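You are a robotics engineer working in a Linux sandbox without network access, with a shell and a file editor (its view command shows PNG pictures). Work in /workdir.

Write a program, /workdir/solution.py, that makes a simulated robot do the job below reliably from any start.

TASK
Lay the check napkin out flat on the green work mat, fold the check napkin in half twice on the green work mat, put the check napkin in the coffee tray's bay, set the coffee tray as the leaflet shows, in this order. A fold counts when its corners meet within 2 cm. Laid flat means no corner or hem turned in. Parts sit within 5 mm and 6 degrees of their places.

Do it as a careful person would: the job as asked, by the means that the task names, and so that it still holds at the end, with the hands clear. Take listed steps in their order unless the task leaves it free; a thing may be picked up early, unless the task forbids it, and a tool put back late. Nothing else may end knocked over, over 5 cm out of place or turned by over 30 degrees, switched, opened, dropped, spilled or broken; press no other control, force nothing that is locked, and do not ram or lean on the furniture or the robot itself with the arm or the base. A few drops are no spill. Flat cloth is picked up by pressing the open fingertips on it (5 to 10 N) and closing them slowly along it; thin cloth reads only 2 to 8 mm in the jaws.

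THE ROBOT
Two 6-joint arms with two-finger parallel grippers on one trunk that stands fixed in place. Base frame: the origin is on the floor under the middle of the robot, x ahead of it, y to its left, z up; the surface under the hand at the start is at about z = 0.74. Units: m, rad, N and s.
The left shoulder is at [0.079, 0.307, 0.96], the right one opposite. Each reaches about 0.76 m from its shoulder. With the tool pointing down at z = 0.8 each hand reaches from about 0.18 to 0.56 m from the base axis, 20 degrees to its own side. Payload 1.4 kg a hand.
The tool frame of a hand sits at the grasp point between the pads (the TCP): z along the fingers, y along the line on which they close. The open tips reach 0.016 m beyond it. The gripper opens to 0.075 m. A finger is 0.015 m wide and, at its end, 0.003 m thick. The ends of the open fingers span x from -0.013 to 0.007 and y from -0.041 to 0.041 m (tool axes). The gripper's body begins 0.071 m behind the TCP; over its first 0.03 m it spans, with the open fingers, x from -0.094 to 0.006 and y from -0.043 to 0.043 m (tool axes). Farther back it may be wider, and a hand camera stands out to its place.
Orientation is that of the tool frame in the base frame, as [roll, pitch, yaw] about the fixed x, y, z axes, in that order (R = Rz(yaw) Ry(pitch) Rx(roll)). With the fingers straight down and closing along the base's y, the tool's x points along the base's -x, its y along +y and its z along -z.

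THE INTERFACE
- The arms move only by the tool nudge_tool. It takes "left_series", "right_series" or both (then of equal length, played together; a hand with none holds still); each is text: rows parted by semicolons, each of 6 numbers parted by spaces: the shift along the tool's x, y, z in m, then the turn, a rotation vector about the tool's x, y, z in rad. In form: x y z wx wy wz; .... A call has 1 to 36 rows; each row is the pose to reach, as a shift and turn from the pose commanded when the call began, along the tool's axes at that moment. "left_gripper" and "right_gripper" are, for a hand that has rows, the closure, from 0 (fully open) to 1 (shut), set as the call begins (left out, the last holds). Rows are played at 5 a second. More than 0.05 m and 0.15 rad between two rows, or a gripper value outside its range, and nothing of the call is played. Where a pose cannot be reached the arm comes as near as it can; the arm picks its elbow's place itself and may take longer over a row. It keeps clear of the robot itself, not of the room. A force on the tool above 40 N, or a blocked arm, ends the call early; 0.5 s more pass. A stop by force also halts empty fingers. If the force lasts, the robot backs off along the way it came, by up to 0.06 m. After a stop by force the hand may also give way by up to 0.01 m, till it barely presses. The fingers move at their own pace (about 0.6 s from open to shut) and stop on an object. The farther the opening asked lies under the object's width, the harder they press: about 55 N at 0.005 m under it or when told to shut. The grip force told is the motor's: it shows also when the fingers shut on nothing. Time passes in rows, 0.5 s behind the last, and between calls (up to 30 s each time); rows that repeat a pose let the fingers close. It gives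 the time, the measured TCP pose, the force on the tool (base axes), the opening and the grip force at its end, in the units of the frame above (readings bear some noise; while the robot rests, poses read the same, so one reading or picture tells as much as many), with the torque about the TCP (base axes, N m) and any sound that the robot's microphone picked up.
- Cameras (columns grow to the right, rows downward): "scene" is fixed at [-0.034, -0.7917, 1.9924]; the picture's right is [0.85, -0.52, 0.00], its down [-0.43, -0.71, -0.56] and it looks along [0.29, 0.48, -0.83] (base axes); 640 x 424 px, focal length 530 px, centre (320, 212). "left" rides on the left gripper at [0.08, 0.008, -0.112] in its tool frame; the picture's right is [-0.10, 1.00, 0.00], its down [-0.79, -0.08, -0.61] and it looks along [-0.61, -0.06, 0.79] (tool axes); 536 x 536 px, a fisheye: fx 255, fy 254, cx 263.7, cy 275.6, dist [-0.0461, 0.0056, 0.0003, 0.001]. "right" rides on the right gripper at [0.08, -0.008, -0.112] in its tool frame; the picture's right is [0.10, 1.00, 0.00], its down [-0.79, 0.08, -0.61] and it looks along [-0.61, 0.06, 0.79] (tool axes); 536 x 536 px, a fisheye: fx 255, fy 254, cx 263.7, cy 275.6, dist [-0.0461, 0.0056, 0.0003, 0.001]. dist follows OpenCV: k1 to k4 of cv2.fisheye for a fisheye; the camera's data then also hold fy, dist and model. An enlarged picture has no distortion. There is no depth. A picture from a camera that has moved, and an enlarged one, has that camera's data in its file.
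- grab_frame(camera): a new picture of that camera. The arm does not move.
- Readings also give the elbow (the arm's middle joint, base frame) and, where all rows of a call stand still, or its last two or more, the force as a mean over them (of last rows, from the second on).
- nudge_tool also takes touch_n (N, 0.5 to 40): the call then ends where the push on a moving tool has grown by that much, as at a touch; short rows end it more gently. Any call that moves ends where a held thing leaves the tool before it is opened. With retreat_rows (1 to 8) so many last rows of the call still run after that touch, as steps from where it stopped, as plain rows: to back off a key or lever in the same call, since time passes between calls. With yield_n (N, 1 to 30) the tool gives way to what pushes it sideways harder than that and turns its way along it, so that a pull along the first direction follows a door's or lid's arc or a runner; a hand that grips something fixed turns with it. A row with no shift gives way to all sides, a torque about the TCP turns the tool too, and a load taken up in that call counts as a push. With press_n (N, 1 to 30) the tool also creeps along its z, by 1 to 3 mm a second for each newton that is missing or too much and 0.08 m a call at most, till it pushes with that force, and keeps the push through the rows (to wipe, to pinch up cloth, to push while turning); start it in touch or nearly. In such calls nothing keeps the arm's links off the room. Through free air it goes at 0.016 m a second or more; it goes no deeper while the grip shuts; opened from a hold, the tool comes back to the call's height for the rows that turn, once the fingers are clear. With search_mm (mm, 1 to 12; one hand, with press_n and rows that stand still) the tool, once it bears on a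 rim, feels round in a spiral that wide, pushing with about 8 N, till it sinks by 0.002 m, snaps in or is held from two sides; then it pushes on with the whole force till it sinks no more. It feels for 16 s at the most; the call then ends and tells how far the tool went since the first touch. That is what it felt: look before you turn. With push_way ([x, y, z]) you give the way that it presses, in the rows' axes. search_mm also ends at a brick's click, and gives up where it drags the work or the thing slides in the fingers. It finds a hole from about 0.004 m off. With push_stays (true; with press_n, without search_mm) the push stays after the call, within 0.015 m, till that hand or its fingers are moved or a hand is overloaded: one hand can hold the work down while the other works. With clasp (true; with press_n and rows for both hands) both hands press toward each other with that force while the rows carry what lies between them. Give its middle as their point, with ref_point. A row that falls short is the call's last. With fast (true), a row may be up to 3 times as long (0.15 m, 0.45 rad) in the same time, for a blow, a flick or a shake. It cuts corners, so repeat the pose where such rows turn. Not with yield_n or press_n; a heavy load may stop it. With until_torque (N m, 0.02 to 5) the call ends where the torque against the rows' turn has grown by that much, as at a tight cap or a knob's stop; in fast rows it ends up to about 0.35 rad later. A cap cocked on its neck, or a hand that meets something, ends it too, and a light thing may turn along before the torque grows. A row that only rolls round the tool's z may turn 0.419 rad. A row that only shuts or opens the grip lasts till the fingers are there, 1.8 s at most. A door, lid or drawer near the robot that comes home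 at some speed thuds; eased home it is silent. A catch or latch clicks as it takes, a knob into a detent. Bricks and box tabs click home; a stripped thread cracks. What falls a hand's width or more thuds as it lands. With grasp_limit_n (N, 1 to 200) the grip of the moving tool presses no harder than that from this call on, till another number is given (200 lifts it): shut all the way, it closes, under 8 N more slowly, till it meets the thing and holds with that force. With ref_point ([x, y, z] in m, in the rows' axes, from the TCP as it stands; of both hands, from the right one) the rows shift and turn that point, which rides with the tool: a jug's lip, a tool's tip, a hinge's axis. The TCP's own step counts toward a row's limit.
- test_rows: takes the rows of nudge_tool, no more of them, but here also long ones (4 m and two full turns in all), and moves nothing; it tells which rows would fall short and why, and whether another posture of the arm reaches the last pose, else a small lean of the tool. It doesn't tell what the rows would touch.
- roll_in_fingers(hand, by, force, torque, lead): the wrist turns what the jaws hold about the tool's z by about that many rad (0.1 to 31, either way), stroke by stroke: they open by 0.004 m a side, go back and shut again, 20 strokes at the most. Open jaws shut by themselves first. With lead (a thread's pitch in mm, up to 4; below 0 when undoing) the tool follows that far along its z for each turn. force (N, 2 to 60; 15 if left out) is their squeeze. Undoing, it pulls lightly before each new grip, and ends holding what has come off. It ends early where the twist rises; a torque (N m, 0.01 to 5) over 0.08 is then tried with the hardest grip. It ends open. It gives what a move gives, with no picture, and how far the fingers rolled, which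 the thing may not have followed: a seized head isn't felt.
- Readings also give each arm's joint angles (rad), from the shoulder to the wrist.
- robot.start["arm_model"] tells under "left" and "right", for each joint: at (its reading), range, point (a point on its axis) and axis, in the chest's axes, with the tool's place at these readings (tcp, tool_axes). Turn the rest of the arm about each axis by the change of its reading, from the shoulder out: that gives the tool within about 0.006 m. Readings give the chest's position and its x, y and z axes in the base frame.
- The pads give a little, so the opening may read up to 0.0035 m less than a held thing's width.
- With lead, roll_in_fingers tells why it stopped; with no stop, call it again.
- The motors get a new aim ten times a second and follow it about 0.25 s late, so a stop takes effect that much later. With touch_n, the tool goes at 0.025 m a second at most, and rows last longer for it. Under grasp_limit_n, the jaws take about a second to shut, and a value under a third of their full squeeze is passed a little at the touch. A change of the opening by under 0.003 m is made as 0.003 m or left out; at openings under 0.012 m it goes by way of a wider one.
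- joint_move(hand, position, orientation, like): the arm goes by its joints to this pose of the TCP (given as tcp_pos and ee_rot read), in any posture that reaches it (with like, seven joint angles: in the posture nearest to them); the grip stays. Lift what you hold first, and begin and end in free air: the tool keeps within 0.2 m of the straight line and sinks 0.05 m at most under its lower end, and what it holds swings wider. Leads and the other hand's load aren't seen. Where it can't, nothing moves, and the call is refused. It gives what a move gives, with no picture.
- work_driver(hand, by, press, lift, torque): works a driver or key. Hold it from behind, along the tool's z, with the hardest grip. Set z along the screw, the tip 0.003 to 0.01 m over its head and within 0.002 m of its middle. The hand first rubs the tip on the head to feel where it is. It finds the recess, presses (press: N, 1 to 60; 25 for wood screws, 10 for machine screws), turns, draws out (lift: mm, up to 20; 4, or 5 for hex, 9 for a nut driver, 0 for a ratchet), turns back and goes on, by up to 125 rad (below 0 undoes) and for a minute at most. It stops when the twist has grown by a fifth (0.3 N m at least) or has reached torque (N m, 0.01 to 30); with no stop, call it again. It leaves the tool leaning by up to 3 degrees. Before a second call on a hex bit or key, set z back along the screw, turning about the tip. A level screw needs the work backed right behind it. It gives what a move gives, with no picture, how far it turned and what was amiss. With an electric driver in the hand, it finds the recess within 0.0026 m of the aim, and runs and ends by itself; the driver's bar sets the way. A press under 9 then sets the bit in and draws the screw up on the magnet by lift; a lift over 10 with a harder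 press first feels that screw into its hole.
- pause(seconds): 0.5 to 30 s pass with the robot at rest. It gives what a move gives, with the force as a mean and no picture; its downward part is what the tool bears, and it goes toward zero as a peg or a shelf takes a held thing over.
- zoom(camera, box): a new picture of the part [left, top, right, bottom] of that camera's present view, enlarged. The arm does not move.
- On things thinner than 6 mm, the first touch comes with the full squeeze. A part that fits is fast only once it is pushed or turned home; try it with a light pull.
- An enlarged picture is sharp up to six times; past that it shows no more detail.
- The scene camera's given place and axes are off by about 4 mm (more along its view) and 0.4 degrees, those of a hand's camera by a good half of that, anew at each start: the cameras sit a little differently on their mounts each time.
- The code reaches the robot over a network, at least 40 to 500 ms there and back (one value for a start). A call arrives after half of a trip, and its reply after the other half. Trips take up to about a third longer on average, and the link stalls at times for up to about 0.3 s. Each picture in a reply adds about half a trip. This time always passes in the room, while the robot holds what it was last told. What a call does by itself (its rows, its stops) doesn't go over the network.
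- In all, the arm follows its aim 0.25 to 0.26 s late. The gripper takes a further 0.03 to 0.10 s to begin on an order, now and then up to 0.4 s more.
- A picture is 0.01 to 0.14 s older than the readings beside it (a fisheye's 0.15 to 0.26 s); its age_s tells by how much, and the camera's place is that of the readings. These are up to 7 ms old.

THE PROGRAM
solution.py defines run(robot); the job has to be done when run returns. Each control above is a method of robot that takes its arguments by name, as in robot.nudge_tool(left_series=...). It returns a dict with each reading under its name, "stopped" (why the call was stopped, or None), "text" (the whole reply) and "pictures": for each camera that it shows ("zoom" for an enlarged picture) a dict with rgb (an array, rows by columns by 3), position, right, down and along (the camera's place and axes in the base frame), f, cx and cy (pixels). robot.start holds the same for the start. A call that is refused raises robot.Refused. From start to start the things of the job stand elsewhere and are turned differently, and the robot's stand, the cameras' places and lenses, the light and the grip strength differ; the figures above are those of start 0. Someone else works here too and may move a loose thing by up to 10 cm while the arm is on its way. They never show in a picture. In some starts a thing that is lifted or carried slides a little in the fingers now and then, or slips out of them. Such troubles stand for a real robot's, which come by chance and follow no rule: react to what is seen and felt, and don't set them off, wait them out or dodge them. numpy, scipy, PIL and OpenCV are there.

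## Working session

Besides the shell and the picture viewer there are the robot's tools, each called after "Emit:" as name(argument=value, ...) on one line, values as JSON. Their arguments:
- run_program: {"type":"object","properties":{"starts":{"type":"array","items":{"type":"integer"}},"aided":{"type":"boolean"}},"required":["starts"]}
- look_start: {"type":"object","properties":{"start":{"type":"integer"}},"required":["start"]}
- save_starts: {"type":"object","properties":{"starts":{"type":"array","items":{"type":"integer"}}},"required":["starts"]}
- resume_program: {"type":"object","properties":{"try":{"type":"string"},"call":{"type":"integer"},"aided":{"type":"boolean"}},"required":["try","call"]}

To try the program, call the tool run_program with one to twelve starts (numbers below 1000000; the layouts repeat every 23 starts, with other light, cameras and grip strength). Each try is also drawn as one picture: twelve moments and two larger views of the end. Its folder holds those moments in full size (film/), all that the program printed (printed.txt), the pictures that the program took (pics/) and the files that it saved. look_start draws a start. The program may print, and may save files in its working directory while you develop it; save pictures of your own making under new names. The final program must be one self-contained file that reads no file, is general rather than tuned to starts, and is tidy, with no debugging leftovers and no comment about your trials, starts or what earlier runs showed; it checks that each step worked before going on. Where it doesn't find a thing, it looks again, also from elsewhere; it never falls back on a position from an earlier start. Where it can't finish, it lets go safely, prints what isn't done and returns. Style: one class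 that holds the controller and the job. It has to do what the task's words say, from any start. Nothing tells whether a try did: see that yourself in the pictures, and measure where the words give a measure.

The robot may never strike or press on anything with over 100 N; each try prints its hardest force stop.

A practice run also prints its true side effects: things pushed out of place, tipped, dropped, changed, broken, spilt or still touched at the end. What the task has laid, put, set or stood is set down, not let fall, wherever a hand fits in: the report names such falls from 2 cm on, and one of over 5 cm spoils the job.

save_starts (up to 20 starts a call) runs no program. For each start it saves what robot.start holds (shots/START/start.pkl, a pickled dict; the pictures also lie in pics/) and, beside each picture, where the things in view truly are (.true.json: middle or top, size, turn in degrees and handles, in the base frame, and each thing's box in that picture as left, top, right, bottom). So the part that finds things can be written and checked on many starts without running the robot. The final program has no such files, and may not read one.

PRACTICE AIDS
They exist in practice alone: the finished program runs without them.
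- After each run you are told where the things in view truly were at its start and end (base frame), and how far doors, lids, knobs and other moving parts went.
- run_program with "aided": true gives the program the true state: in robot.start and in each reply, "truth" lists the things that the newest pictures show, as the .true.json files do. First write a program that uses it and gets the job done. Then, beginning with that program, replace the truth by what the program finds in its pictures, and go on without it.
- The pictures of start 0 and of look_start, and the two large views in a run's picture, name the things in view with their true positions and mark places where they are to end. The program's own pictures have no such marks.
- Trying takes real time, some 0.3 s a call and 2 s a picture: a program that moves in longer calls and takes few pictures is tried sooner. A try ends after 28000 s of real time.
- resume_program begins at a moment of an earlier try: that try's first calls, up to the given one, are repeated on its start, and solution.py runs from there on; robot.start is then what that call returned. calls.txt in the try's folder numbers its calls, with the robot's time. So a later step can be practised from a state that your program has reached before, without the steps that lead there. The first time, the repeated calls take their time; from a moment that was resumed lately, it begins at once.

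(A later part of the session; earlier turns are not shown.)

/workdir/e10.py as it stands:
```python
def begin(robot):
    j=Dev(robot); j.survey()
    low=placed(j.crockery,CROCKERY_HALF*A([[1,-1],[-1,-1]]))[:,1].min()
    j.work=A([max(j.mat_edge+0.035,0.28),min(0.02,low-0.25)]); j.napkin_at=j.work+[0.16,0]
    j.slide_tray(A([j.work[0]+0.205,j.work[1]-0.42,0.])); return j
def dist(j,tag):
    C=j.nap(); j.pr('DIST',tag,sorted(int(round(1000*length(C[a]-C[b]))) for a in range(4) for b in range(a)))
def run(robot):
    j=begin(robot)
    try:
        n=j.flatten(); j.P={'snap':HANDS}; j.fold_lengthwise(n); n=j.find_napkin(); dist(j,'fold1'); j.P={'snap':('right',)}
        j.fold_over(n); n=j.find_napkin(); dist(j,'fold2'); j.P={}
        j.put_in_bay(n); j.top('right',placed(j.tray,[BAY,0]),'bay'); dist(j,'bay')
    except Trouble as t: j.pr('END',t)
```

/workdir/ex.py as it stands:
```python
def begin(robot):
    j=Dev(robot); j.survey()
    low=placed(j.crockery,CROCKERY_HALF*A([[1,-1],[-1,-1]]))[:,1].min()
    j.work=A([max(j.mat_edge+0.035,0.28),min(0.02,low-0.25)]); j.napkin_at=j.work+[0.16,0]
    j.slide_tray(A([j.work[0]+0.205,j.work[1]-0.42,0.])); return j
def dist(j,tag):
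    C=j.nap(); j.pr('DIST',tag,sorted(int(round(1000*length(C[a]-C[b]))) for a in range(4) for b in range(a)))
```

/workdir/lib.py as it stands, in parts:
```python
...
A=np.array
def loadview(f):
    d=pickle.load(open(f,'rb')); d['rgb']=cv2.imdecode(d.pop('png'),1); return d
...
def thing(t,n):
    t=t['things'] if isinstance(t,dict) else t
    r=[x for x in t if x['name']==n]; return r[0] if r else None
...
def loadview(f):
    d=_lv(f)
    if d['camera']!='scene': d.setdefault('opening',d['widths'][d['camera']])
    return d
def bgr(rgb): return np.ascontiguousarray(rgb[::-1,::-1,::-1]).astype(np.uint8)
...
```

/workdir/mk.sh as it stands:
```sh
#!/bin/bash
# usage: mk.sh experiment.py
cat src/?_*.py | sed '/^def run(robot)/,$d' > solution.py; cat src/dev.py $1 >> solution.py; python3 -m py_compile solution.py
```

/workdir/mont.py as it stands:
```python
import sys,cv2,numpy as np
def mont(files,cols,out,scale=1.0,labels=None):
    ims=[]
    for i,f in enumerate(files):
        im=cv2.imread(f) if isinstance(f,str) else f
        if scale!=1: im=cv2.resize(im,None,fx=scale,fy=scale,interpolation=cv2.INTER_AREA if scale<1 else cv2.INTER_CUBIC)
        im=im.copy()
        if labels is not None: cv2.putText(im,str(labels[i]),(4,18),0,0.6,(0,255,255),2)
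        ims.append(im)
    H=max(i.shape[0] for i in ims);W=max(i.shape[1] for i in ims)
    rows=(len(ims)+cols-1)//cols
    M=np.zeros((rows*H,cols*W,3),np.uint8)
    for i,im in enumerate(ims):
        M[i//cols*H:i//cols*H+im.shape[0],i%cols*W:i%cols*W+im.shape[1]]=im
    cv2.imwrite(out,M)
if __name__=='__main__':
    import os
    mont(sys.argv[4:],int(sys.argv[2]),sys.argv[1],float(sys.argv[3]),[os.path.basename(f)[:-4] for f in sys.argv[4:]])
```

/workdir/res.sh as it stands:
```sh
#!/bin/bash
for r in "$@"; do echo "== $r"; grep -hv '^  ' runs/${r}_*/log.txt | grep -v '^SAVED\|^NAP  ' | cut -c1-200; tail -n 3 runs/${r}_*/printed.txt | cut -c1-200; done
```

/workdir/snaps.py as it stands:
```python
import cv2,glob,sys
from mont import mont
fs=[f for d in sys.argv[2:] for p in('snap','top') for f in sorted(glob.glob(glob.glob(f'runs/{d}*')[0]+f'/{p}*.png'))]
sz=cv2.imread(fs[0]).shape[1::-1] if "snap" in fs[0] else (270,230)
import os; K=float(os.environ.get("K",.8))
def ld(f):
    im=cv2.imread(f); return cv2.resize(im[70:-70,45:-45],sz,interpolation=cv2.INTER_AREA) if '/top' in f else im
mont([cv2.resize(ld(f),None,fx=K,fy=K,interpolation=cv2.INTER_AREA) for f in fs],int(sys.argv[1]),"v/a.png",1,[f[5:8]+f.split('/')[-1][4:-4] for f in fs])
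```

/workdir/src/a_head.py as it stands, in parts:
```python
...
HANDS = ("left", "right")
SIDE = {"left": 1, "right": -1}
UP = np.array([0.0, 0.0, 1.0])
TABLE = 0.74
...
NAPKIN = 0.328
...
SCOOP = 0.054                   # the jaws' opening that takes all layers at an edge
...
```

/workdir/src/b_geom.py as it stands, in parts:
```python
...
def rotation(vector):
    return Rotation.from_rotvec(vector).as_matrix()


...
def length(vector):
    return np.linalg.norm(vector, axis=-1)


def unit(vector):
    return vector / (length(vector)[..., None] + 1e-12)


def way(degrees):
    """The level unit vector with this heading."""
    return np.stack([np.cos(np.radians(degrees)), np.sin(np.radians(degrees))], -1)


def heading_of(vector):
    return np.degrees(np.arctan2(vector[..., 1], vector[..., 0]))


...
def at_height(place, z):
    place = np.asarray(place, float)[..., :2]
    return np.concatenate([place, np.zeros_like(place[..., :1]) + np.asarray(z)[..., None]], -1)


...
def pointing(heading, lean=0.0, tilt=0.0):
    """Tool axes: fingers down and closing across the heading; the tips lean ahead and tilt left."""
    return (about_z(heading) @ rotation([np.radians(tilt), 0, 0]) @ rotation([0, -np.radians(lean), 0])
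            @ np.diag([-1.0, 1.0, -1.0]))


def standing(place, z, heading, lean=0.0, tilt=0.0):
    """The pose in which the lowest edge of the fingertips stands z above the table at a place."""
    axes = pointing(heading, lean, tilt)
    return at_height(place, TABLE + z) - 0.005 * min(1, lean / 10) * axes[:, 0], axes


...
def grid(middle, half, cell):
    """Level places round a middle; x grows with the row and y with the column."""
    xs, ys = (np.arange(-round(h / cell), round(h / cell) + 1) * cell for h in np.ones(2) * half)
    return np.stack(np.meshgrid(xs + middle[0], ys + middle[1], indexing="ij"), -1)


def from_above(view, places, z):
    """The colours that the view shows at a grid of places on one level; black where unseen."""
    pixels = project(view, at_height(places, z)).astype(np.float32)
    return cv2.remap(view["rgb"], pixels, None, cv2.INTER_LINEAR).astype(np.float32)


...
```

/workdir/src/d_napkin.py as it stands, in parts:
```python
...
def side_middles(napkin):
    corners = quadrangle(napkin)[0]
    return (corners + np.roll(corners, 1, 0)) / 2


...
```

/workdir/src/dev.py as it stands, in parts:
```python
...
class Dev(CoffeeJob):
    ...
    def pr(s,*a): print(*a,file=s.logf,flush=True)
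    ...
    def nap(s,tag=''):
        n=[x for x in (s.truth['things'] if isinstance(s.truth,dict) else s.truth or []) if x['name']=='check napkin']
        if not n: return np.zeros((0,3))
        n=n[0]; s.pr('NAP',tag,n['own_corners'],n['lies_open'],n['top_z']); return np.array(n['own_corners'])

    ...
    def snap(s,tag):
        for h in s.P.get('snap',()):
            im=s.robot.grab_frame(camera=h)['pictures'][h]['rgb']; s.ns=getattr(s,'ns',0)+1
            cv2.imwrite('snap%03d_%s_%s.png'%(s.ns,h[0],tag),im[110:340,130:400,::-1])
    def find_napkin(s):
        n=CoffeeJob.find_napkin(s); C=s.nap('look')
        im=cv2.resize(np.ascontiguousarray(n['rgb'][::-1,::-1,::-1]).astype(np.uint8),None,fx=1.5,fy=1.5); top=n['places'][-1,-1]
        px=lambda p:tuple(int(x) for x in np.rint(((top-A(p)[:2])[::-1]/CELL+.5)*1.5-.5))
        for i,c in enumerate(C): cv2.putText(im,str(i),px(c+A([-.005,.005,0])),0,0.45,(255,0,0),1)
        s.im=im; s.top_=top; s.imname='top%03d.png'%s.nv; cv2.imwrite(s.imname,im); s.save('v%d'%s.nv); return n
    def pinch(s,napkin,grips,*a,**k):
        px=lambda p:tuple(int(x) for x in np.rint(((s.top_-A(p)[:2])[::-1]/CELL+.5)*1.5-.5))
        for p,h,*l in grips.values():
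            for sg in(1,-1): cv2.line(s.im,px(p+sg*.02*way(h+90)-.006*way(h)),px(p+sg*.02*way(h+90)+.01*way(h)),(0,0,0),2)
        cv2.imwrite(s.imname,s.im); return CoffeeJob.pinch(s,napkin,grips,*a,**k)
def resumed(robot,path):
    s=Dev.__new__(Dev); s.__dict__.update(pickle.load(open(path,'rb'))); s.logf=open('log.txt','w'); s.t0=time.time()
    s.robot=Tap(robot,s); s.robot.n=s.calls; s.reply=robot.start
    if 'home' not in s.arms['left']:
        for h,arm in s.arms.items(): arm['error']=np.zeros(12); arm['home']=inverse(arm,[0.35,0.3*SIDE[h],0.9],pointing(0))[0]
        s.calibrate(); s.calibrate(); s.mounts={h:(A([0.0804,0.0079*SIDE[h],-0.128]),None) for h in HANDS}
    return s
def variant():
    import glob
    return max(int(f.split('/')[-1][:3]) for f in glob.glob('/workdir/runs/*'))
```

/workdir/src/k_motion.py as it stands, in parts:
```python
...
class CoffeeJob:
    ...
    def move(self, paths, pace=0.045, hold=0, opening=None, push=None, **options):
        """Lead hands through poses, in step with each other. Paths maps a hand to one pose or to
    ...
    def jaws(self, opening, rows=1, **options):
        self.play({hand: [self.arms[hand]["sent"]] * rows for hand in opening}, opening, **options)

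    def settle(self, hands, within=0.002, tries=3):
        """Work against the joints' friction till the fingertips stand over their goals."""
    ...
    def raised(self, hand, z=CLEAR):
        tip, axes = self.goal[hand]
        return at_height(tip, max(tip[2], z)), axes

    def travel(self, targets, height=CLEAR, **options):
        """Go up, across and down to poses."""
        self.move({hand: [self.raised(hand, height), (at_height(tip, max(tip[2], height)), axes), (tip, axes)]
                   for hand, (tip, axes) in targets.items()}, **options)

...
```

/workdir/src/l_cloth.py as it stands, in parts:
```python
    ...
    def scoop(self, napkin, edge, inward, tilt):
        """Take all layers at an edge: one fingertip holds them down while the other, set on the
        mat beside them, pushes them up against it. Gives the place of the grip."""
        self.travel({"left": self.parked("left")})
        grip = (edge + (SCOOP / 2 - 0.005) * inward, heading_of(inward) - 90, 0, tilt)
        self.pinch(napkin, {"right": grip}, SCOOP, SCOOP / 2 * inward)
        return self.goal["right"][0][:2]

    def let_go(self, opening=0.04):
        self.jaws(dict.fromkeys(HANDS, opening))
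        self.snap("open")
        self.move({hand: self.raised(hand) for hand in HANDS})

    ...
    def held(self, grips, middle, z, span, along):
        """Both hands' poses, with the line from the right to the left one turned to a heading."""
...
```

View /workdir/v/a.png

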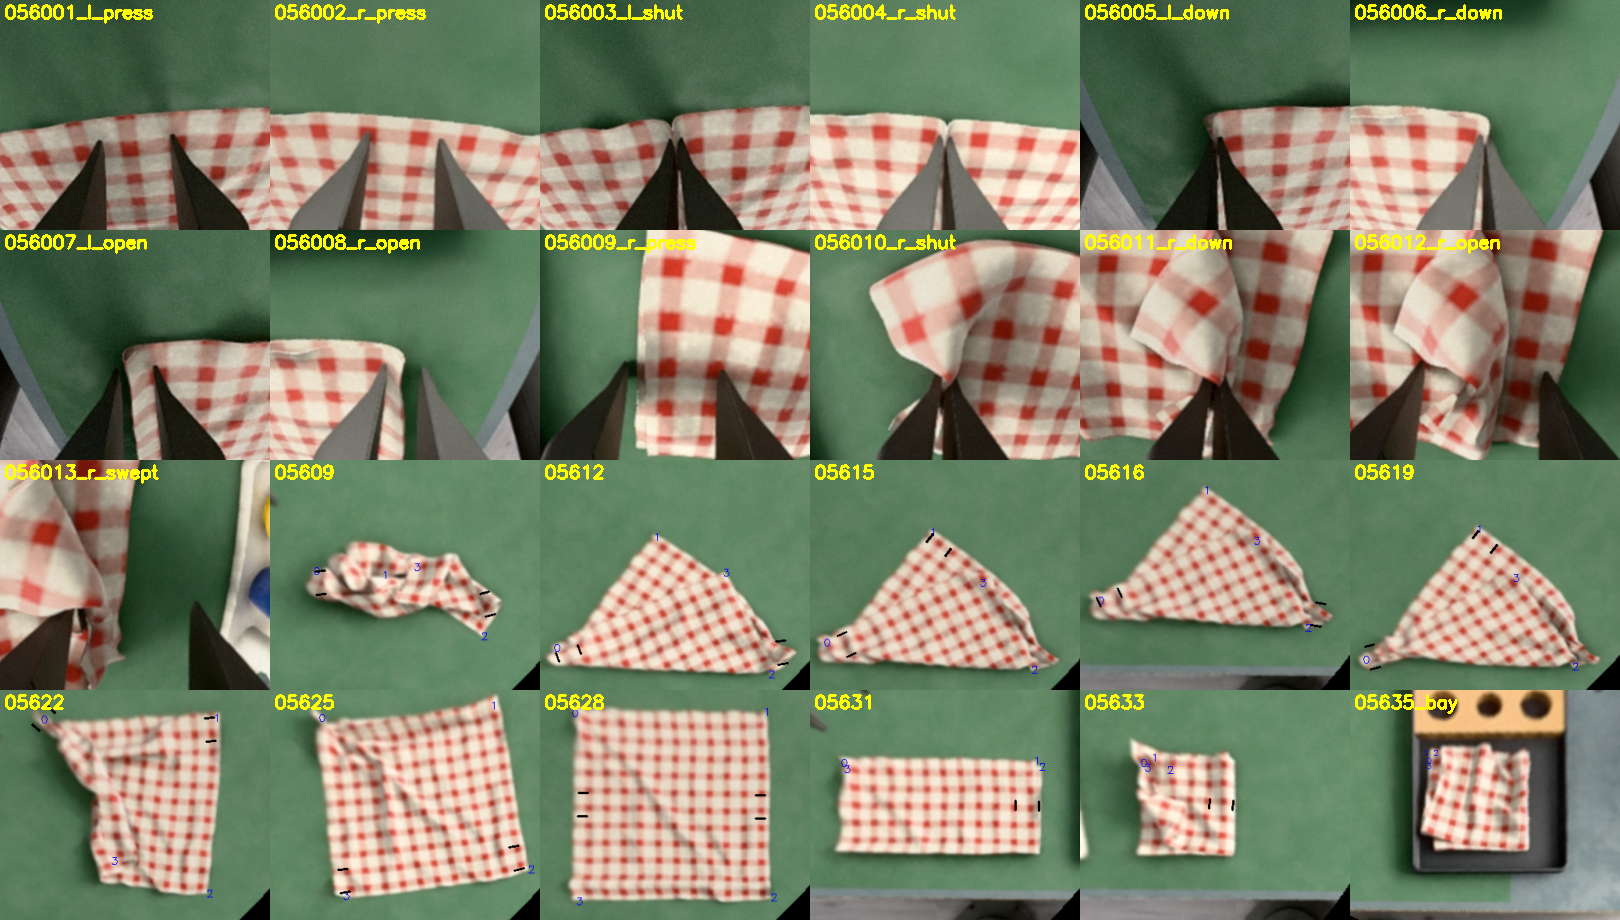

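```bash
cd /workdir && cat > e.py <<'EOF'
def ends(n):
    start,end=sorted(side_middles(n),key=lambda m:m[1])[::3]; across=unit(end-start); return start,end,across,heading_of(across)-90
def valley(j,n,op=.05,z=.013,past=.04,tilt=0,short=0.):
    h='right'; start,end,across,heading=ends(n); grip=j.scoop(n,start,across,2)
    r=(length(end-start)-short)/2-(SCOOP-.005)
    j.move({h:[standing(grip+r*(1-np.cos(a))*across,.012+.85*r*np.sin(a)**1.3,heading) for a in np.radians([15,35,60,90,120,145,165,180])]},pace=.02)
    j.snap('down'); j.nap('down'); j.jaws({h:op}); j.snap('open')
    axes=pointing(heading,0,tilt); p=grip+2*r*across
    j.move({h:[(at_height(p+s*across,TABLE+z)+op/2*axes[:,1],axes) for s in(-op/2,SCOOP-.005+past-op/2)]},pace=.015); j.snap('swept')
    j.move({h:j.raised(h)}); j.napkin_at=end-.08*across
def slay(j,n,tilt=0,op=.06,zend=.014):
    h='right'; start,end,across,heading=ends(n); grip=j.scoop(n,start,across,2)
    at=lambda s,z,t=0:standing(start+s*across,z,heading,0,t)
    j.move({h:[at(.07,.1),at(.07,.2),at(.03,.31)]},pace=.025,hold=2); j.nap('hang'); j.snap('hang')
    j.move({h:[at(.06,.27),at(.12,.20),at(.19,.135),at(.25,.11)]},pace=.02); C=j.nap('half'); j.snap('half')
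    low=C[np.argsort(C[:,2])[:2],:2].mean(0); s0=(low-start)@across; side=low-start-s0*across; j.pr('LOW',s0,side)
    r=NAPKIN/2-(SCOOP-.005); start=start+side
    j.move({h:[at(s0+NAPKIN/2+r*np.cos(a),zend+.85*r*np.sin(a)**1.3,-tilt*min(1,(a-1.4)/1.0)) for a in np.radians([90,120,145,165,180])]},pace=.02)
    j.snap('down'); j.nap('down'); j.jaws({h:op}); j.snap('open'); j.move({h:j.raised(h)}); j.napkin_at=low+.08*across
def run(robot):
    j=resumed(robot,'/workdir/runs/056_start3/state_v31.pkl'); k=variant(); j.pr('VARIANT',k); j.P={'snap':('right',)}
    try:
        n=j.find_napkin()
        {57:lambda:valley(j,n),58:lambda:slay(j,n),59:lambda:slay(j,n,25)}[k]()
        n=j.find_napkin(); dist(j,'fold2')
    except Trouble as t: j.pr('END',t)
EOF
cat ex.py e.py > e10.py; ./mk.sh e10.py
```

```text
(no output)
```

Emit:
resume_program(try="056_start3", call=207, aided=true)

```text
start 3: the program ran to its end; ended at 387 s after 29 calls; force stops 0; side effects: none; picture: runs/057_start3/film.png
truly, at the start (base frame, m): check napkin middle [0.425, 0.035, 0.762], its own corners [[0.462, 0.161, 0.741], [0.439, 0.046, 0.74], [0.321, -0.051, 0.747], [0.468, 0.016, 0.775]], 21% lying open; green work mat top [0.47, 0.05, 0.74], turned 0.0 degrees; coffee tray's bay top [0.346, -0.141, 0.746], turned -94.0 degrees; coffee tray middle [0.441, -0.147, 0.75], turned -94.0 degrees; blue coffee beaker middle [0.29, 0.402, 0.771], turned -78.0 degrees; blue coffee beaker middle [0.391, 0.337, 0.771], turned -78.0 degrees; cream pourer middle [0.474, 0.356, 0.778], turned -78.0 degrees; small tumbler middle [0.456, 0.439, 0.782], turned -78.0 degrees; small tumbler middle [0.557, 0.374, 0.782], turned -78.0 degrees; yellow sugar pot middle [0.373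, 0.42, 0.77], turned -78.0 degrees; sugar pot lid middle [0.308, 0.319, 0.759], turned -78.0 degrees; crockery tray middle [0.423, 0.388, 0.746], turned -78.0 degrees
truly, at the end (base frame, m): check napkin middle [0.362, 0.082, 0.745], its own corners [[0.442, 0.16, 0.746], [0.458, 0.147, 0.744], [0.442, 0.155, 0.751], [0.433, 0.154, 0.741]], 26% lying open; green work mat top [0.47, 0.05, 0.74], turned 0.0 degrees; coffee tray's bay top [0.382, -0.41, 0.746], turned -89.0 degrees; coffee tray middle [0.477, -0.409, 0.75], turned -89.0 degrees; blue coffee beaker middle [0.29, 0.402, 0.771], turned -78.0 degrees; blue coffee beaker middle [0.391, 0.337, 0.771], turned -78.0 degrees; cream pourer middle [0.474, 0.356, 0.778], turned -78.0 degrees; small tumbler middle [0.456, 0.439, 0.782], turned -78.0 degrees; small tumbler middle [0.557, 0.374, 0.782], turned -78.0 degrees; yellow sugar pot middle [0.373, 0.42, 0.77], turned -78.0 degrees; sugar pot lid middle [0.308, 0.319, 0.759], turned -78.0 degrees; crockery tray middle [0.423, 0.388, 0.746], turned -78.0 degrees
```

Emit:
resume_program(try="056_start3", call=207, aided=true)

```text
start 3: the program ran to its end; ended at 395 s after 33 calls; force stops 0; side effects: none; picture: runs/058_start3/film.png
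truly, at the start (base frame, m): check napkin middle [0.425, 0.035, 0.762], its own corners [[0.462, 0.161, 0.741], [0.439, 0.046, 0.74], [0.321, -0.051, 0.747], [0.468, 0.016, 0.775]], 21% lying open; green work mat top [0.47, 0.05, 0.74], turned 0.0 degrees; coffee tray's bay top [0.346, -0.141, 0.746], turned -94.0 degrees; coffee tray middle [0.441, -0.147, 0.75], turned -94.0 degrees; blue coffee beaker middle [0.29, 0.402, 0.771], turned -78.0 degrees; blue coffee beaker middle [0.391, 0.337, 0.771], turned -78.0 degrees; cream pourer middle [0.474, 0.356, 0.778], turned -78.0 degrees; small tumbler middle [0.456, 0.439, 0.782], turned -78.0 degrees; small tumbler middle [0.557, 0.374, 0.782], turned -78.0 degrees; yellow sugar pot middle [0.373, 0.42, 0.77], turned -78.0 degrees; sugar pot lid middle [0.308, 0.319, 0.759], turned -78.0 degrees; crockery tray middle [0.423, 0.388, 0.746], turned -78.0 degrees
truly, at the end (base frame, m): check napkin middle [0.39, -0.078, 0.749], its own corners [[0.437, -0.126, 0.742], [0.491, -0.131, 0.741], [0.48, -0.139, 0.741], [0.387, -0.192, 0.741]], 28% lying open; green work mat top [0.47, 0.05, 0.74], turned 0.0 degrees; coffee tray's bay top [0.382, -0.41, 0.746], turned -89.0 degrees; coffee tray middle [0.477, -0.409, 0.75], turned -89.0 degrees; blue coffee beaker middle [0.29, 0.402, 0.771], turned -78.0 degrees; blue coffee beaker middle [0.391, 0.337, 0.771], turned -78.0 degrees; cream pourer middle [0.474, 0.356, 0.778], turned -78.0 degrees; small tumbler middle [0.456, 0.439, 0.782], turned -78.0 degrees; small tumbler middle [0.557, 0.374, 0.782], turned -78.0 degrees; yellow sugar pot middle [0.373, 0.42, 0.77], turned -78.0 degrees; sugar pot lid middle [0.308, 0.319, 0.759], turned -78.0 degrees;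 crockery tray middle [0.423, 0.388, 0.746], turned -78.0 degrees
```

Emit:
resume_program(try="056_start3", call=207, aided=true)

```text
start 3: the program ran to its end; ended at 391 s after 31 calls; force stops 0; side effects: none; picture: runs/059_start3/film.png
truly, at the start (base frame, m): check napkin middle [0.425, 0.035, 0.762], its own corners [[0.462, 0.161, 0.741], [0.439, 0.046, 0.74], [0.321, -0.051, 0.747], [0.468, 0.016, 0.775]], 21% lying open; green work mat top [0.47, 0.05, 0.74], turned 0.0 degrees; coffee tray's bay top [0.346, -0.141, 0.746], turned -94.0 degrees; coffee tray middle [0.441, -0.147, 0.75], turned -94.0 degrees; blue coffee beaker middle [0.29, 0.402, 0.771], turned -78.0 degrees; blue coffee beaker middle [0.391, 0.337, 0.771], turned -78.0 degrees; cream pourer middle [0.474, 0.356, 0.778], turned -78.0 degrees; small tumbler middle [0.456, 0.439, 0.782], turned -78.0 degrees; small tumbler middle [0.557, 0.374, 0.782], turned -78.0 degrees; yellow sugar pot middle [0.373, 0.42, 0.77], turned -78.0 degrees; sugar pot lid middle [0.308, 0.319, 0.759], turned -78.0 degrees; crockery tray middle [0.423, 0.388, 0.746], turned -78.0 degrees
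truly, at the end (base frame, m): check napkin middle [0.388, -0.076, 0.748], its own corners [[0.431, -0.182, 0.744], [0.486, -0.137, 0.741], [0.479, -0.14, 0.741], [0.373, -0.173, 0.749]], 28% lying open; green work mat top [0.47, 0.05, 0.74], turned 0.0 degrees; coffee tray's bay top [0.382, -0.41, 0.746], turned -89.0 degrees; coffee tray middle [0.477, -0.409, 0.75], turned -89.0 degrees; blue coffee beaker middle [0.29, 0.402, 0.771], turned -78.0 degrees; blue coffee beaker middle [0.391, 0.337, 0.771], turned -78.0 degrees; cream pourer middle [0.474, 0.356, 0.778], turned -78.0 degrees; small tumbler middle [0.456, 0.439, 0.782], turned -78.0 degrees; small tumbler middle [0.557, 0.374, 0.782], turned -78.0 degrees; yellow sugar pot middle [0.373, 0.42, 0.77], turned -78.0 degrees; sugar pot lid middle [0.308, 0.319, 0.759], turned -78.0 degrees; crockery tray middle [0.423, 0.388, 0.746], turned -78.0 degrees
```

```bash
cd /workdir; ./res.sh 057 058 059; K=0.8 python3 snaps.py 8 057 058 059
```

```text
== 057
VARIANT 57
NAP look [[0.434, 0.133, 0.747], [0.438, -0.196, 0.741], [0.427, -0.205, 0.743], [0.423, 0.128, 0.741]] 0.5 0.755
SHIFT right [-0.0005 -0.004 ] 0.9887131
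W [0.0026]
NAP down [[0.433, 0.134, 0.748], [0.432, 0.048, 0.767], [0.418, 0.045, 0.751], [0.424, 0.129, 0.741]] 0.25 0.778
NAP look [[0.442, 0.16, 0.746], [0.458, 0.147, 0.744], [0.442, 0.155, 0.751], [0.433, 0.154, 0.741]] 0.26 0.759
DIST fold2 [7, 12, 13, 19, 21, 26]
== 058
VARIANT 58
NAP look [[0.434, 0.133, 0.747], [0.438, -0.196, 0.741], [0.427, -0.205, 0.743], [0.423, 0.128, 0.741]] 0.5 0.755
SHIFT right [ 0.0001 -0.004 ] 0.9885727
W [0.0024]
NAP hang [[0.451, -0.13, 0.766], [0.402, -0.203, 1.047], [0.392, -0.202, 1.035], [0.428, -0.17, 0.758]] 0.08 1.071
NAP half [[0.436, -0.113, 0.743], [0.412, 0.007, 0.842], [0.4, 0.006, 0.83], [0.405, -0.182, 0.741]] 0.32 0.873
LOW 0.055364753298717505 [ 0.0613 -0.0005]
NAP down [[0.437, -0.126, 0.742], [0.472, -0.129, 0.741], [0.466, -0.136, 0.741], [0.387, -0.191, 0.741]] 0.27 0.781
NAP look [[0.437, -0.126, 0.742], [0.491, -0.131, 0.741], [0.48, -0.139, 0.741], [0.387, -0.192, 0.741]] 0.28 0.776
DIST fold2 [14, 45, 54, 83, 107, 121]
== 059
VARIANT 59
NAP look [[0.434, 0.133, 0.747], [0.438, -0.196, 0.741], [0.427, -0.205, 0.743], [0.423, 0.128, 0.741]] 0.5 0.755
SHIFT right [ 0.0001 -0.004 ] 0.98828804
W [0.0029]
NAP hang [[0.475, -0.157, 0.772], [0.386, -0.209, 1.045], [0.383, -0.203, 1.039], [0.45, -0.169, 0.766]] 0.09 1.07
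NAP half [[0.445, -0.166, 0.746], [0.396, 0.008, 0.835], [0.391, 0.012, 0.833], [0.396, -0.165, 0.749]] 0.31 0.87
LOW 0.03736851067154857 [ 0.0614 -0.0006]
NAP down [[0.431, -0.185, 0.744], [0.462, -0.144, 0.741], [0.451, -0.145, 0.741], [0.373, -0.174, 0.749]] 0.27 0.775
NAP look [[0.431, -0.182, 0.744], [0.486, -0.137, 0.741], [0.479, -0.14, 0.741], [0.373, -0.173, 0.749]] 0.28 0.775
DIST fold2 [8, 59, 64, 71, 111, 119]
```

View /workdir/v/a.png

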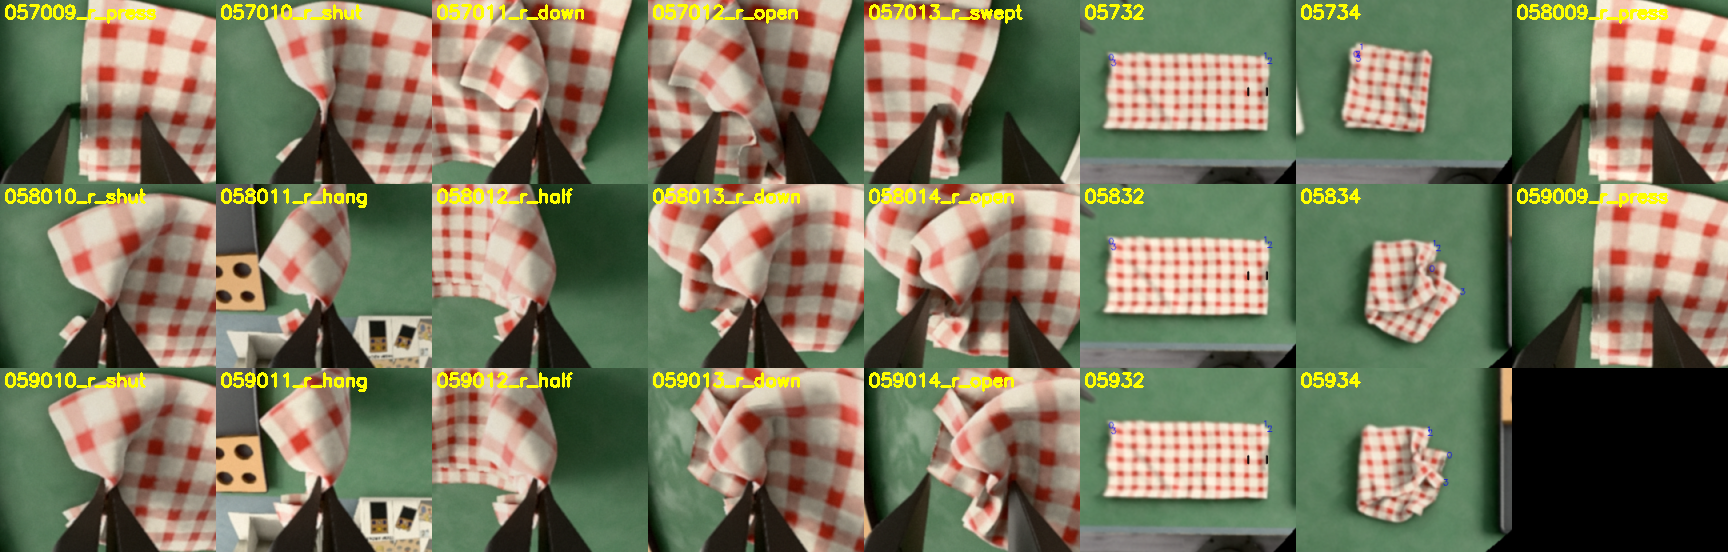

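```bash
cd /workdir; for r in runs/02[2-9]* runs/03* runs/05[456]*; do grep -h -B3 'DIST fold1' $r/log.txt 2>/dev/null| head -0; awk -v r=$r '/^NAP hang/{h=$0; f=1} /^NAP look/{if(f==1){l=$0; f=0; hh=h}} END{if(hh!="")print r, "\n  ", hh, "\n  ", l}' $r/log.txt; done | cut -c1-150 | tail -50
```

```text
   NAP hang [[0.448, 0.192, 1.064], [0.458, 0.19, 0.787], [0.444, -0.138, 0.777], [0.442, -0.137, 1.05]] 0.07 1.091 
   NAP look [[0.293, 0.192, 0.741], [0.613, 0.176, 0.741], [0.609, -0.155, 0.741], [0.282, -0.138, 0.741]] 0.96 0.752
runs/023_start19 
   NAP hang [[0.43, 0.188, 0.786], [0.428, 0.18, 0.754], [0.42, -0.153, 0.749], [0.425, -0.142, 0.777]] 0.1 0.931 
   NAP look [[0.33, 0.145, 0.747], [0.335, 0.134, 0.741], [0.627, -0.023, 0.741], [0.621, -0.005, 0.743]] 0.47 0.759
runs/024_start19 
   NAP hang [[0.381, 0.01, 0.748], [0.483, 0.087, 0.798], [0.493, 0.104, 0.773], [0.411, -0.045, 0.741]] 0.12 0.953 
   NAP look [[0.468, -0.061, 0.741], [0.458, 0.095, 0.741], [0.495, 0.114, 0.741], [0.445, -0.111, 0.741]] 0.37 0.777
runs/025_start19 
   NAP hang [[0.453, 0.185, 0.792], [0.457, 0.178, 0.789], [0.45, -0.157, 0.79], [0.447, -0.145, 0.79]] 0.1 0.955 
   NAP look [[0.339, 0.161, 0.743], [0.352, 0.165, 0.744], [0.641, -0.006, 0.741], [0.632, 0.001, 0.741]] 0.5 0.756
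runs/026_start19 
   NAP hang [[0.419, 0.033, 0.757], [0.475, 0.08, 0.797], [0.473, 0.061, 0.769], [0.457, 0.011, 0.742]] 0.09 0.951 
   NAP look [[0.463, -0.022, 0.743], [0.447, 0.095, 0.741], [0.497, 0.063, 0.741], [0.456, -0.024, 0.741]] 0.31 0.771
runs/029_start19 
   NAP hang [[0.418, 0.014, 0.741], [0.476, 0.084, 0.79], [0.501, 0.06, 0.786], [0.389, -0.097, 0.741]] 0.15 0.955 
   NAP look [[0.478, -0.004, 0.741], [0.443, 0.098, 0.741], [0.479, 0.093, 0.741], [0.482, -0.157, 0.74]] 0.34 0.776
runs/031_start19 
   NAP hang [[0.417, 0.04, 0.741], [0.473, 0.08, 0.801], [0.565, 0.042, 0.834], [0.433, -0.09, 0.741]] 0.18 0.953 
   NAP look [[0.458, 0.048, 0.744], [0.429, 0.109, 0.741], [0.475, 0.107, 0.741], [0.529, -0.085, 0.748]] 0.33 0.777
runs/032_start19 
   NAP hang [[0.4, 0.032, 0.741], [0.457, 0.085, 0.806], [0.491, 0.06, 0.83], [0.482, -0.056, 0.741]] 0.16 0.963 
   NAP look [[0.429, 0.027, 0.745], [0.399, 0.103, 0.741], [0.478, 0.073, 0.741], [0.521, 0.002, 0.741]] 0.29 0.777
runs/033_start19 
   NAP hang [[0.423, 0.09, 0.799], [0.434, 0.1, 0.82], [0.522, 0.063, 0.84], [0.525, 0.051, 0.835]] 0.14 0.962 
   NAP look [[0.358, 0.087, 0.741], [0.342, 0.08, 0.741], [0.468, 0.109, 0.741], [0.467, 0.096, 0.741]] 0.24 0.774
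runs/034_start19 
   NAP hang [[0.445, 0.045, 0.748], [0.444, 0.092, 0.773], [0.486, 0.05, 0.766], [0.472, 0.018, 0.743]] 0.11 0.98 
   NAP look [[0.452, -0.016, 0.741], [0.456, 0.054, 0.74], [0.509, 0.018, 0.741], [0.507, -0.029, 0.741]] 0.22 0.777
runs/035_start19 
   NAP hang [[0.381, -0.038, 0.741], [0.46, 0.073, 0.787], [0.509, 0.065, 0.789], [0.453, -0.055, 0.741]] 0.13 0.953 
   NAP look [[0.448, -0.046, 0.744], [0.423, 0.071, 0.741], [0.468, 0.107, 0.741], [0.529, -0.089, 0.743]] 0.33 0.781
runs/036_start19 
   NAP hang [[0.391, 0.006, 0.741], [0.425, 0.01, 0.742], [0.458, -0.052, 0.741], [0.454, -0.04, 0.741]] 0.12 0.947 
   NAP look [[0.428, -0.025, 0.741], [0.441, 0.006, 0.742], [0.513, -0.019, 0.741], [0.525, -0.048, 0.742]] 0.22 0.804
runs/037_start19 
   NAP hang [[0.418, 0.034, 0.786], [0.421, 0.07, 0.856], [0.457, 0.043, 0.813], [0.457, 0.032, 0.795]] 0.1 0.975 
   NAP look [[0.472, 0.082, 0.741], [0.343, 0.086, 0.741], [0.458, 0.111, 0.741], [0.478, 0.089, 0.742]] 0.28 0.77
runs/038_start19 
   NAP hang [[0.283, -0.068, 0.972], [0.326, 0.089, 1.057], [0.362, 0.052, 0.753], [0.303, -0.032, 0.741]] 0.13 1.081 
   NAP look [[0.431, -0.031, 0.748], [0.36, 0.089, 0.741], [0.331, 0.061, 0.741], [0.287, -0.042, 0.744]] 0.26 0.775
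runs/054_start19 
   NAP hang [[0.458, 0.183, 0.791], [0.458, 0.172, 0.787], [0.443, -0.164, 0.806], [0.437, -0.146, 0.791]] 0.08 0.954 
   NAP look [[0.439, 0.219, 0.745], [0.45, 0.207, 0.745], [0.43, -0.128, 0.741], [0.44, -0.113, 0.741]] 0.5 0.754
runs/055_start19 
   NAP hang [[0.454, 0.185, 0.795], [0.454, 0.174, 0.791], [0.438, -0.161, 0.805], [0.437, -0.144, 0.79]] 0.09 0.957 
   NAP look [[0.436, 0.13, 0.744], [0.45, 0.117, 0.743], [0.43, -0.219, 0.741], [0.44, -0.202, 0.741]] 0.5 0.755
runs/056_start3 
   NAP hang [[0.456, 0.181, 0.794], [0.443, -0.147, 0.793], [0.442, -0.156, 0.796], [0.439, 0.173, 0.791]] 0.09 0.958 
   NAP look [[0.434, 0.133, 0.747], [0.438, -0.196, 0.741], [0.427, -0.205, 0.743], [0.423, 0.128, 0.741]] 0.5 0.755
```

```bash
cd /workdir && python3 - <<'EOF'
from lib import *
ims=[]
for f,c in (('runs/056_start3/view028.pkl',(0.445,0.015)),('runs/056_start3/view031.pkl',(0.36,-0.03)),('runs/057_start3/view034.pkl',(0.36,0.08))):
    v=loadview(f); im=bgr(from_above(v,grid(c,(0.2,0.2),0.0007),TABLE+0.002))
    C=A(thing(v['truth'],'check napkin')['own_corners'])
    for i,p in enumerate(C): cv2.circle(im,(int(286-(p[1]-c[1])/.0007),int(286-(p[0]-c[0])/.0007)),2,(255,0,0),-1)
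    ims.append(im)
cv2.imwrite('v/a.png',np.hstack(ims))
EOF
grep -A25 'SAVED v28' runs/056_start3/log.txt | cut -c1-150 | tail -3;  grep -B16 'SAVED v31' runs/056_start3/log.txt | cut -c1-150
```

```text
  fold_lengthwise<run c197 t 332.5 587 r [ 0.44  -0.136  0.947] err [ 1. -0.  2.] F [-1.7, -0.8, -1.0] w 0.0019 55.9
SPAN 0.29189460987659266 0.291439610273196
NAP hang [[0.456, 0.181, 0.794], [0.443, -0.147, 0.793], [0.442, -0.156, 0.796], [0.439, 0.173, 0.791]] 0.09 0.958
  fold_lengthwise<run c197 t 332.5 587 l [0.446 0.156 0.945] err [ 4. -1. -0.] F [0.5, -0.3, 0.3] w 0.0019 55.6
  fold_lengthwise<run c197 t 332.5 587 r [ 0.44  -0.136  0.947] err [ 1. -0.  2.] F [-1.7, -0.8, -1.0] w 0.0019 55.9
SPAN 0.29189460987659266 0.291439610273196
NAP hang [[0.456, 0.181, 0.794], [0.443, -0.147, 0.793], [0.442, -0.156, 0.796], [0.439, 0.173, 0.791]] 0.09 0.958
  lay<fold_lengthwise c198 t 334.5 591 l [0.496 0.1   0.937] err [ 6. -6.  2.] F [-1.8, 0.9, -0.3] w 0.0019 56.4
  lay<fold_lengthwise c198 t 334.5 591 r [ 0.49  -0.185  0.935] err [0. 0. 0.] F [-1.4, -0.3, -0.3] w 0.0019 55.9
  lay<fold_lengthwise c199 t 337.9 598 l [0.284 0.106 0.747] err [ 4. -0.  1.] F [-0.1, 0.5, 2.1] w 0.0019 55.9
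  lay<fold_lengthwise c199 t 337.9 598 r [ 0.282 -0.184  0.745] err [ 2.  2. -1.] F [0.0, -0.1, 1.5] w 0.0019 56.3
  jaws<let_go c202 t 339.9 606 l [0.282 0.108 0.744] err [ 2.  2. -2.] F [-0.6, 0.4, 0.8] w 0.0199 0.0
  jaws<let_go c202 t 339.9 606 r [ 0.28  -0.186  0.743] err [-0.  0. -3.] F [-0.6, -0.1, 3.3] w 0.0197 0.1
  let_go<lay c205 t 342.3 611 l [0.281 0.107 0.855] err [ 1.  1. -0.] F [0.1, 0.3, -0.8] w 0.0199 0.0
  let_go<lay c205 t 342.3 611 r [ 0.28  -0.185  0.855] err [0. 1. 0.] F [0.2, 1.0, -1.1] w 0.0197 0.1
  find_napkin<find_napkin c206 t 346.7 614 l [0.264 0.44  0.971] err [8. 2. 1.] F [0.1, 0.0, -0.4] w 0.0199 0.1
  find_napkin<find_napkin c206 t 346.7 614 r [ 0.271 -0.116  1.037] err [ 0.  2. -3.] F [-1.0, -0.7, -1.3] w 0.0197 0.0
  view 31 right find_napkin
NAP look [[0.434, 0.133, 0.747], [0.438, -0.196, 0.741], [0.427, -0.205, 0.743], [0.423, 0.128, 0.741]] 0.5 0.755
SAVED v31 call 207 clock 346.7
```

View /workdir/v/a.png

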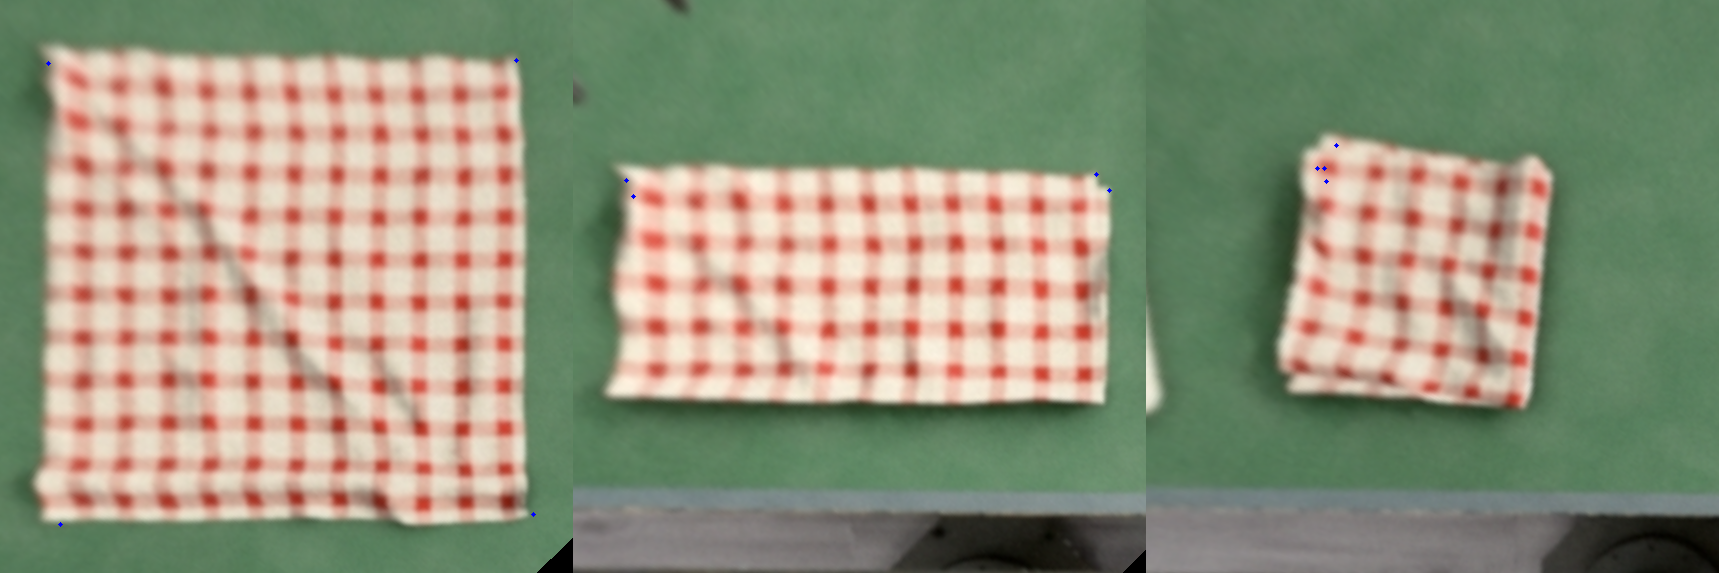

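```bash
cd /workdir && cat > ex4.py <<'EOF'
def ends(n):
    start,end=sorted(side_middles(n),key=lambda m:m[1])[::3]; across=unit(end-start); return start,end,across,heading_of(across)-90
def fold1(j,n,tilt=-40,low=.05,op=.02,zend=.006):
    middles=side_middles(n); first=(middles@way(90)).argmax(); line=heading_of(middles[first]-middles[first-2])
    grips={h:(middles[first-1+SIDE[h]]-SIDE[h]*.012*way(line),line+90+90*SIDE[h],10) for h in HANDS}
    grips=j.pinch(n,grips,.04); left,right=(j.goal[h][0][:2] for h in HANDS); span=length(left-right)
    j.move(j.held(grips,(left+right)/2,.205,span,line),pace=.025); j.nap('hang')
    end=A([j.work[0]+.01,min(j.work[1],-.04)])
    steps=[(.16+low,.195,0),(.135+low,.165,0),(.1+low,.125,.3),(.05+low,.055,1),(low,.018,1),(.005,.012,1),(0,zend,1)]
    poses=[{h:(tip,rotation([0,np.radians(tilt)*k,0])@ax) for h,(tip,ax) in j.held(grips,end+[s,0],z,span,90).items()} for s,z,k in steps]
    j.move(poses[0],pace=.035,hold=3); j.move({h:[p[h] for p in poses[1:5]] for h in HANDS},pace=.028); j.nap('low')
    j.move({h:[p[h] for p in poses[5:]] for h in HANDS},pace=.02); j.nap('down'); j.snap('down'); j.let_go(op); j.napkin_at=end+[NAPKIN/4,0]
def valley(j,n,short=0.):
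    h='right'; start,end,across,heading=ends(n); grip=j.scoop(n,start,across,2)
    r=(length(end-start)-short)/2-(SCOOP-.005)
    j.move({h:[standing(grip+r*(1-np.cos(a))*across,.012+.85*r*np.sin(a)**1.3,heading) for a in np.radians([15,35,60,90,120,145,165,180])]},pace=.02)
    j.snap('down'); j.nap('down'); j.napkin_at=end-.08*across; return grip+2*r*across,across,heading
def sweep(j,h,p,across,heading,path,op=.05,tilt=0):
    axes=pointing(heading,0,tilt)
    j.move({h:[(at_height(p+s*across,TABLE+z)+op/2*axes[:,1],axes) for s,z in path]},pace=.015); j.snap('swept')
def arcsweep(j,n):
    p,across,heading=valley(j,n); j.jaws({'right':.05})
    sweep(j,'right',p,across,heading,[(-.025,.012),(-.01,.014),(.005,.022),(.025,.024),(.04,.016),(.042,.005)]); j.move({'right':j.raised('right')})
def pinned(j,n,z=.009):
    p,across,heading=valley(j,n); j.jaws({'right':.05}); j.move({'right':j.raised('right',TABLE+.06)}); j.nap('free')
    axes=pointing(heading,0,20); pin=lambda z:(at_height(p-.10*across,TABLE+z)-.025*axes[:,1],axes)
    j.move({'right':[pin(.06),pin(.02)]}); j.move({'right':pin(.006)},pace=.015,push={'right':-4*UP})
    j.travel({'left':(at_height(p+(-.045+.035)*across,TABLE+.05),pointing(heading))},opening={'left':.07})
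    sweep(j,'left',p,across,heading,[(-.045,z)],.07); j.settle(['left'])
    sweep(j,'left',p,across,heading,[(.065,z)],.07); j.nap('swept')
    j.move({h:j.raised(h) for h in HANDS})
def rel(j,tag):
    C=j.nap(); j.pr('REL',tag,[(1000*(C[a]-C[b])).round().astype(int).tolist() for a,b in((0,3),(1,2),(1,0),(2,3))]); dist(j,tag)
EOF
cat > e.py <<'EOF'
def run(robot):
    j=resumed(robot,'/workdir/runs/056_start3/state_v28.pkl'); k=variant(); j.pr('VARIANT',k); j.P={}
    try:
        n=j.find_napkin(); fold1(j,n,*{60:(-40,.05),61:(-25,.08)}[k]); n=j.find_napkin(); rel(j,'fold1'); j.P={'snap':('right',) if k==60 else ('left',)}
        {60:arcsweep,61:pinned}[k](j,n)
        n=j.find_napkin(); rel(j,'fold2')
    except Trouble as t: j.pr('END',t)
EOF
cat ex.py ex4.py e.py > e10.py; ./mk.sh e10.py
```

```text
(no output)
```

Emit:
resume_program(try="056_start3", call=175, aided=true)

```text
start 3: the program ran to its end; ended at 337 s after 21 calls; force stops 0; side effects: ct napkin is still touched; picture: runs/060_start3/film.png
truly, at the start (base frame, m): check napkin middle [0.425, 0.035, 0.762], its own corners [[0.462, 0.161, 0.741], [0.439, 0.046, 0.74], [0.321, -0.051, 0.747], [0.468, 0.016, 0.775]], 21% lying open; green work mat top [0.47, 0.05, 0.74], turned 0.0 degrees; coffee tray's bay top [0.346, -0.141, 0.746], turned -94.0 degrees; coffee tray middle [0.441, -0.147, 0.75], turned -94.0 degrees; blue coffee beaker middle [0.29, 0.402, 0.771], turned -78.0 degrees; blue coffee beaker middle [0.391, 0.337, 0.771], turned -78.0 degrees; cream pourer middle [0.474, 0.356, 0.778], turned -78.0 degrees; small tumbler middle [0.456, 0.439, 0.782], turned -78.0 degrees; small tumbler middle [0.557, 0.374, 0.782], turned -78.0 degrees; yellow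 sugar pot middle [0.373, 0.42, 0.77], turned -78.0 degrees; sugar pot lid middle [0.308, 0.319, 0.759], turned -78.0 degrees; crockery tray middle [0.423, 0.388, 0.746], turned -78.0 degrees
truly, at the end (base frame, m): check napkin middle [0.405, -0.04, 0.746], its own corners [[0.481, 0.125, 0.745], [0.454, -0.197, 0.74], [0.451, -0.207, 0.741], [0.467, 0.122, 0.741]], 44% lying open; green work mat top [0.47, 0.05, 0.74], turned 0.0 degrees; coffee tray middle [0.477, -0.409, 0.75], turned -89.0 degrees; blue coffee beaker middle [0.29, 0.402, 0.771], turned -78.0 degrees; blue coffee beaker middle [0.391, 0.337, 0.771], turned -78.0 degrees; cream pourer middle [0.474, 0.356, 0.778], turned -78.0 degrees; small tumbler middle [0.456, 0.439, 0.782], turned -78.0 degrees; small tumbler middle [0.557, 0.374, 0.782], turned -78.0 degrees; yellow sugar pot middle [0.373, 0.42, 0.77], turned -78.0 degrees; sugar pot lid middle [0.308, 0.319, 0.759], turned -78.0 degrees; crockery tray middle [0.423, 0.388, 0.746], turned -78.0 degrees
```

Emit:
resume_program(try="056_start3", call=175, aided=true)

```text
start 3: the program ran to its end; ended at 397 s after 61 calls; force stops 0; side effects: none; picture: runs/061_start3/film.png
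truly, at the start (base frame, m): check napkin middle [0.425, 0.035, 0.762], its own corners [[0.462, 0.161, 0.741], [0.439, 0.046, 0.74], [0.321, -0.051, 0.747], [0.468, 0.016, 0.775]], 21% lying open; green work mat top [0.47, 0.05, 0.74], turned 0.0 degrees; coffee tray's bay top [0.346, -0.141, 0.746], turned -94.0 degrees; coffee tray middle [0.441, -0.147, 0.75], turned -94.0 degrees; blue coffee beaker middle [0.29, 0.402, 0.771], turned -78.0 degrees; blue coffee beaker middle [0.391, 0.337, 0.771], turned -78.0 degrees; cream pourer middle [0.474, 0.356, 0.778], turned -78.0 degrees; small tumbler middle [0.456, 0.439, 0.782], turned -78.0 degrees; small tumbler middle [0.557, 0.374, 0.782], turned -78.0 degrees; yellow sugar pot middle [0.373, 0.42, 0.77], turned -78.0 degrees; sugar pot lid middle [0.308, 0.319, 0.759], turned -78.0 degrees; crockery tray middle [0.423, 0.388, 0.746], turned -78.0 degrees
truly, at the end (base frame, m): check napkin middle [0.363, 0.053, 0.744], its own corners [[0.391, 0.131, 0.741], [0.412, 0.124, 0.759], [0.411, 0.115, 0.766], [0.391, 0.125, 0.741]], 23% lying open; green work mat top [0.47, 0.05, 0.74], turned 0.0 degrees; coffee tray middle [0.477, -0.409, 0.75], turned -89.0 degrees; blue coffee beaker middle [0.29, 0.402, 0.771], turned -78.0 degrees; blue coffee beaker middle [0.391, 0.337, 0.771], turned -78.0 degrees; cream pourer middle [0.474, 0.356, 0.778], turned -78.0 degrees; small tumbler middle [0.456, 0.439, 0.782], turned -78.0 degrees; small tumbler middle [0.557, 0.374, 0.782], turned -78.0 degrees; yellow sugar pot middle [0.373, 0.42, 0.77], turned -78.0 degrees; sugar pot lid middle [0.308, 0.319, 0.759], turned -78.0 degrees; crockery tray middle [0.423, 0.388, 0.746], turned -78.0 degrees
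```

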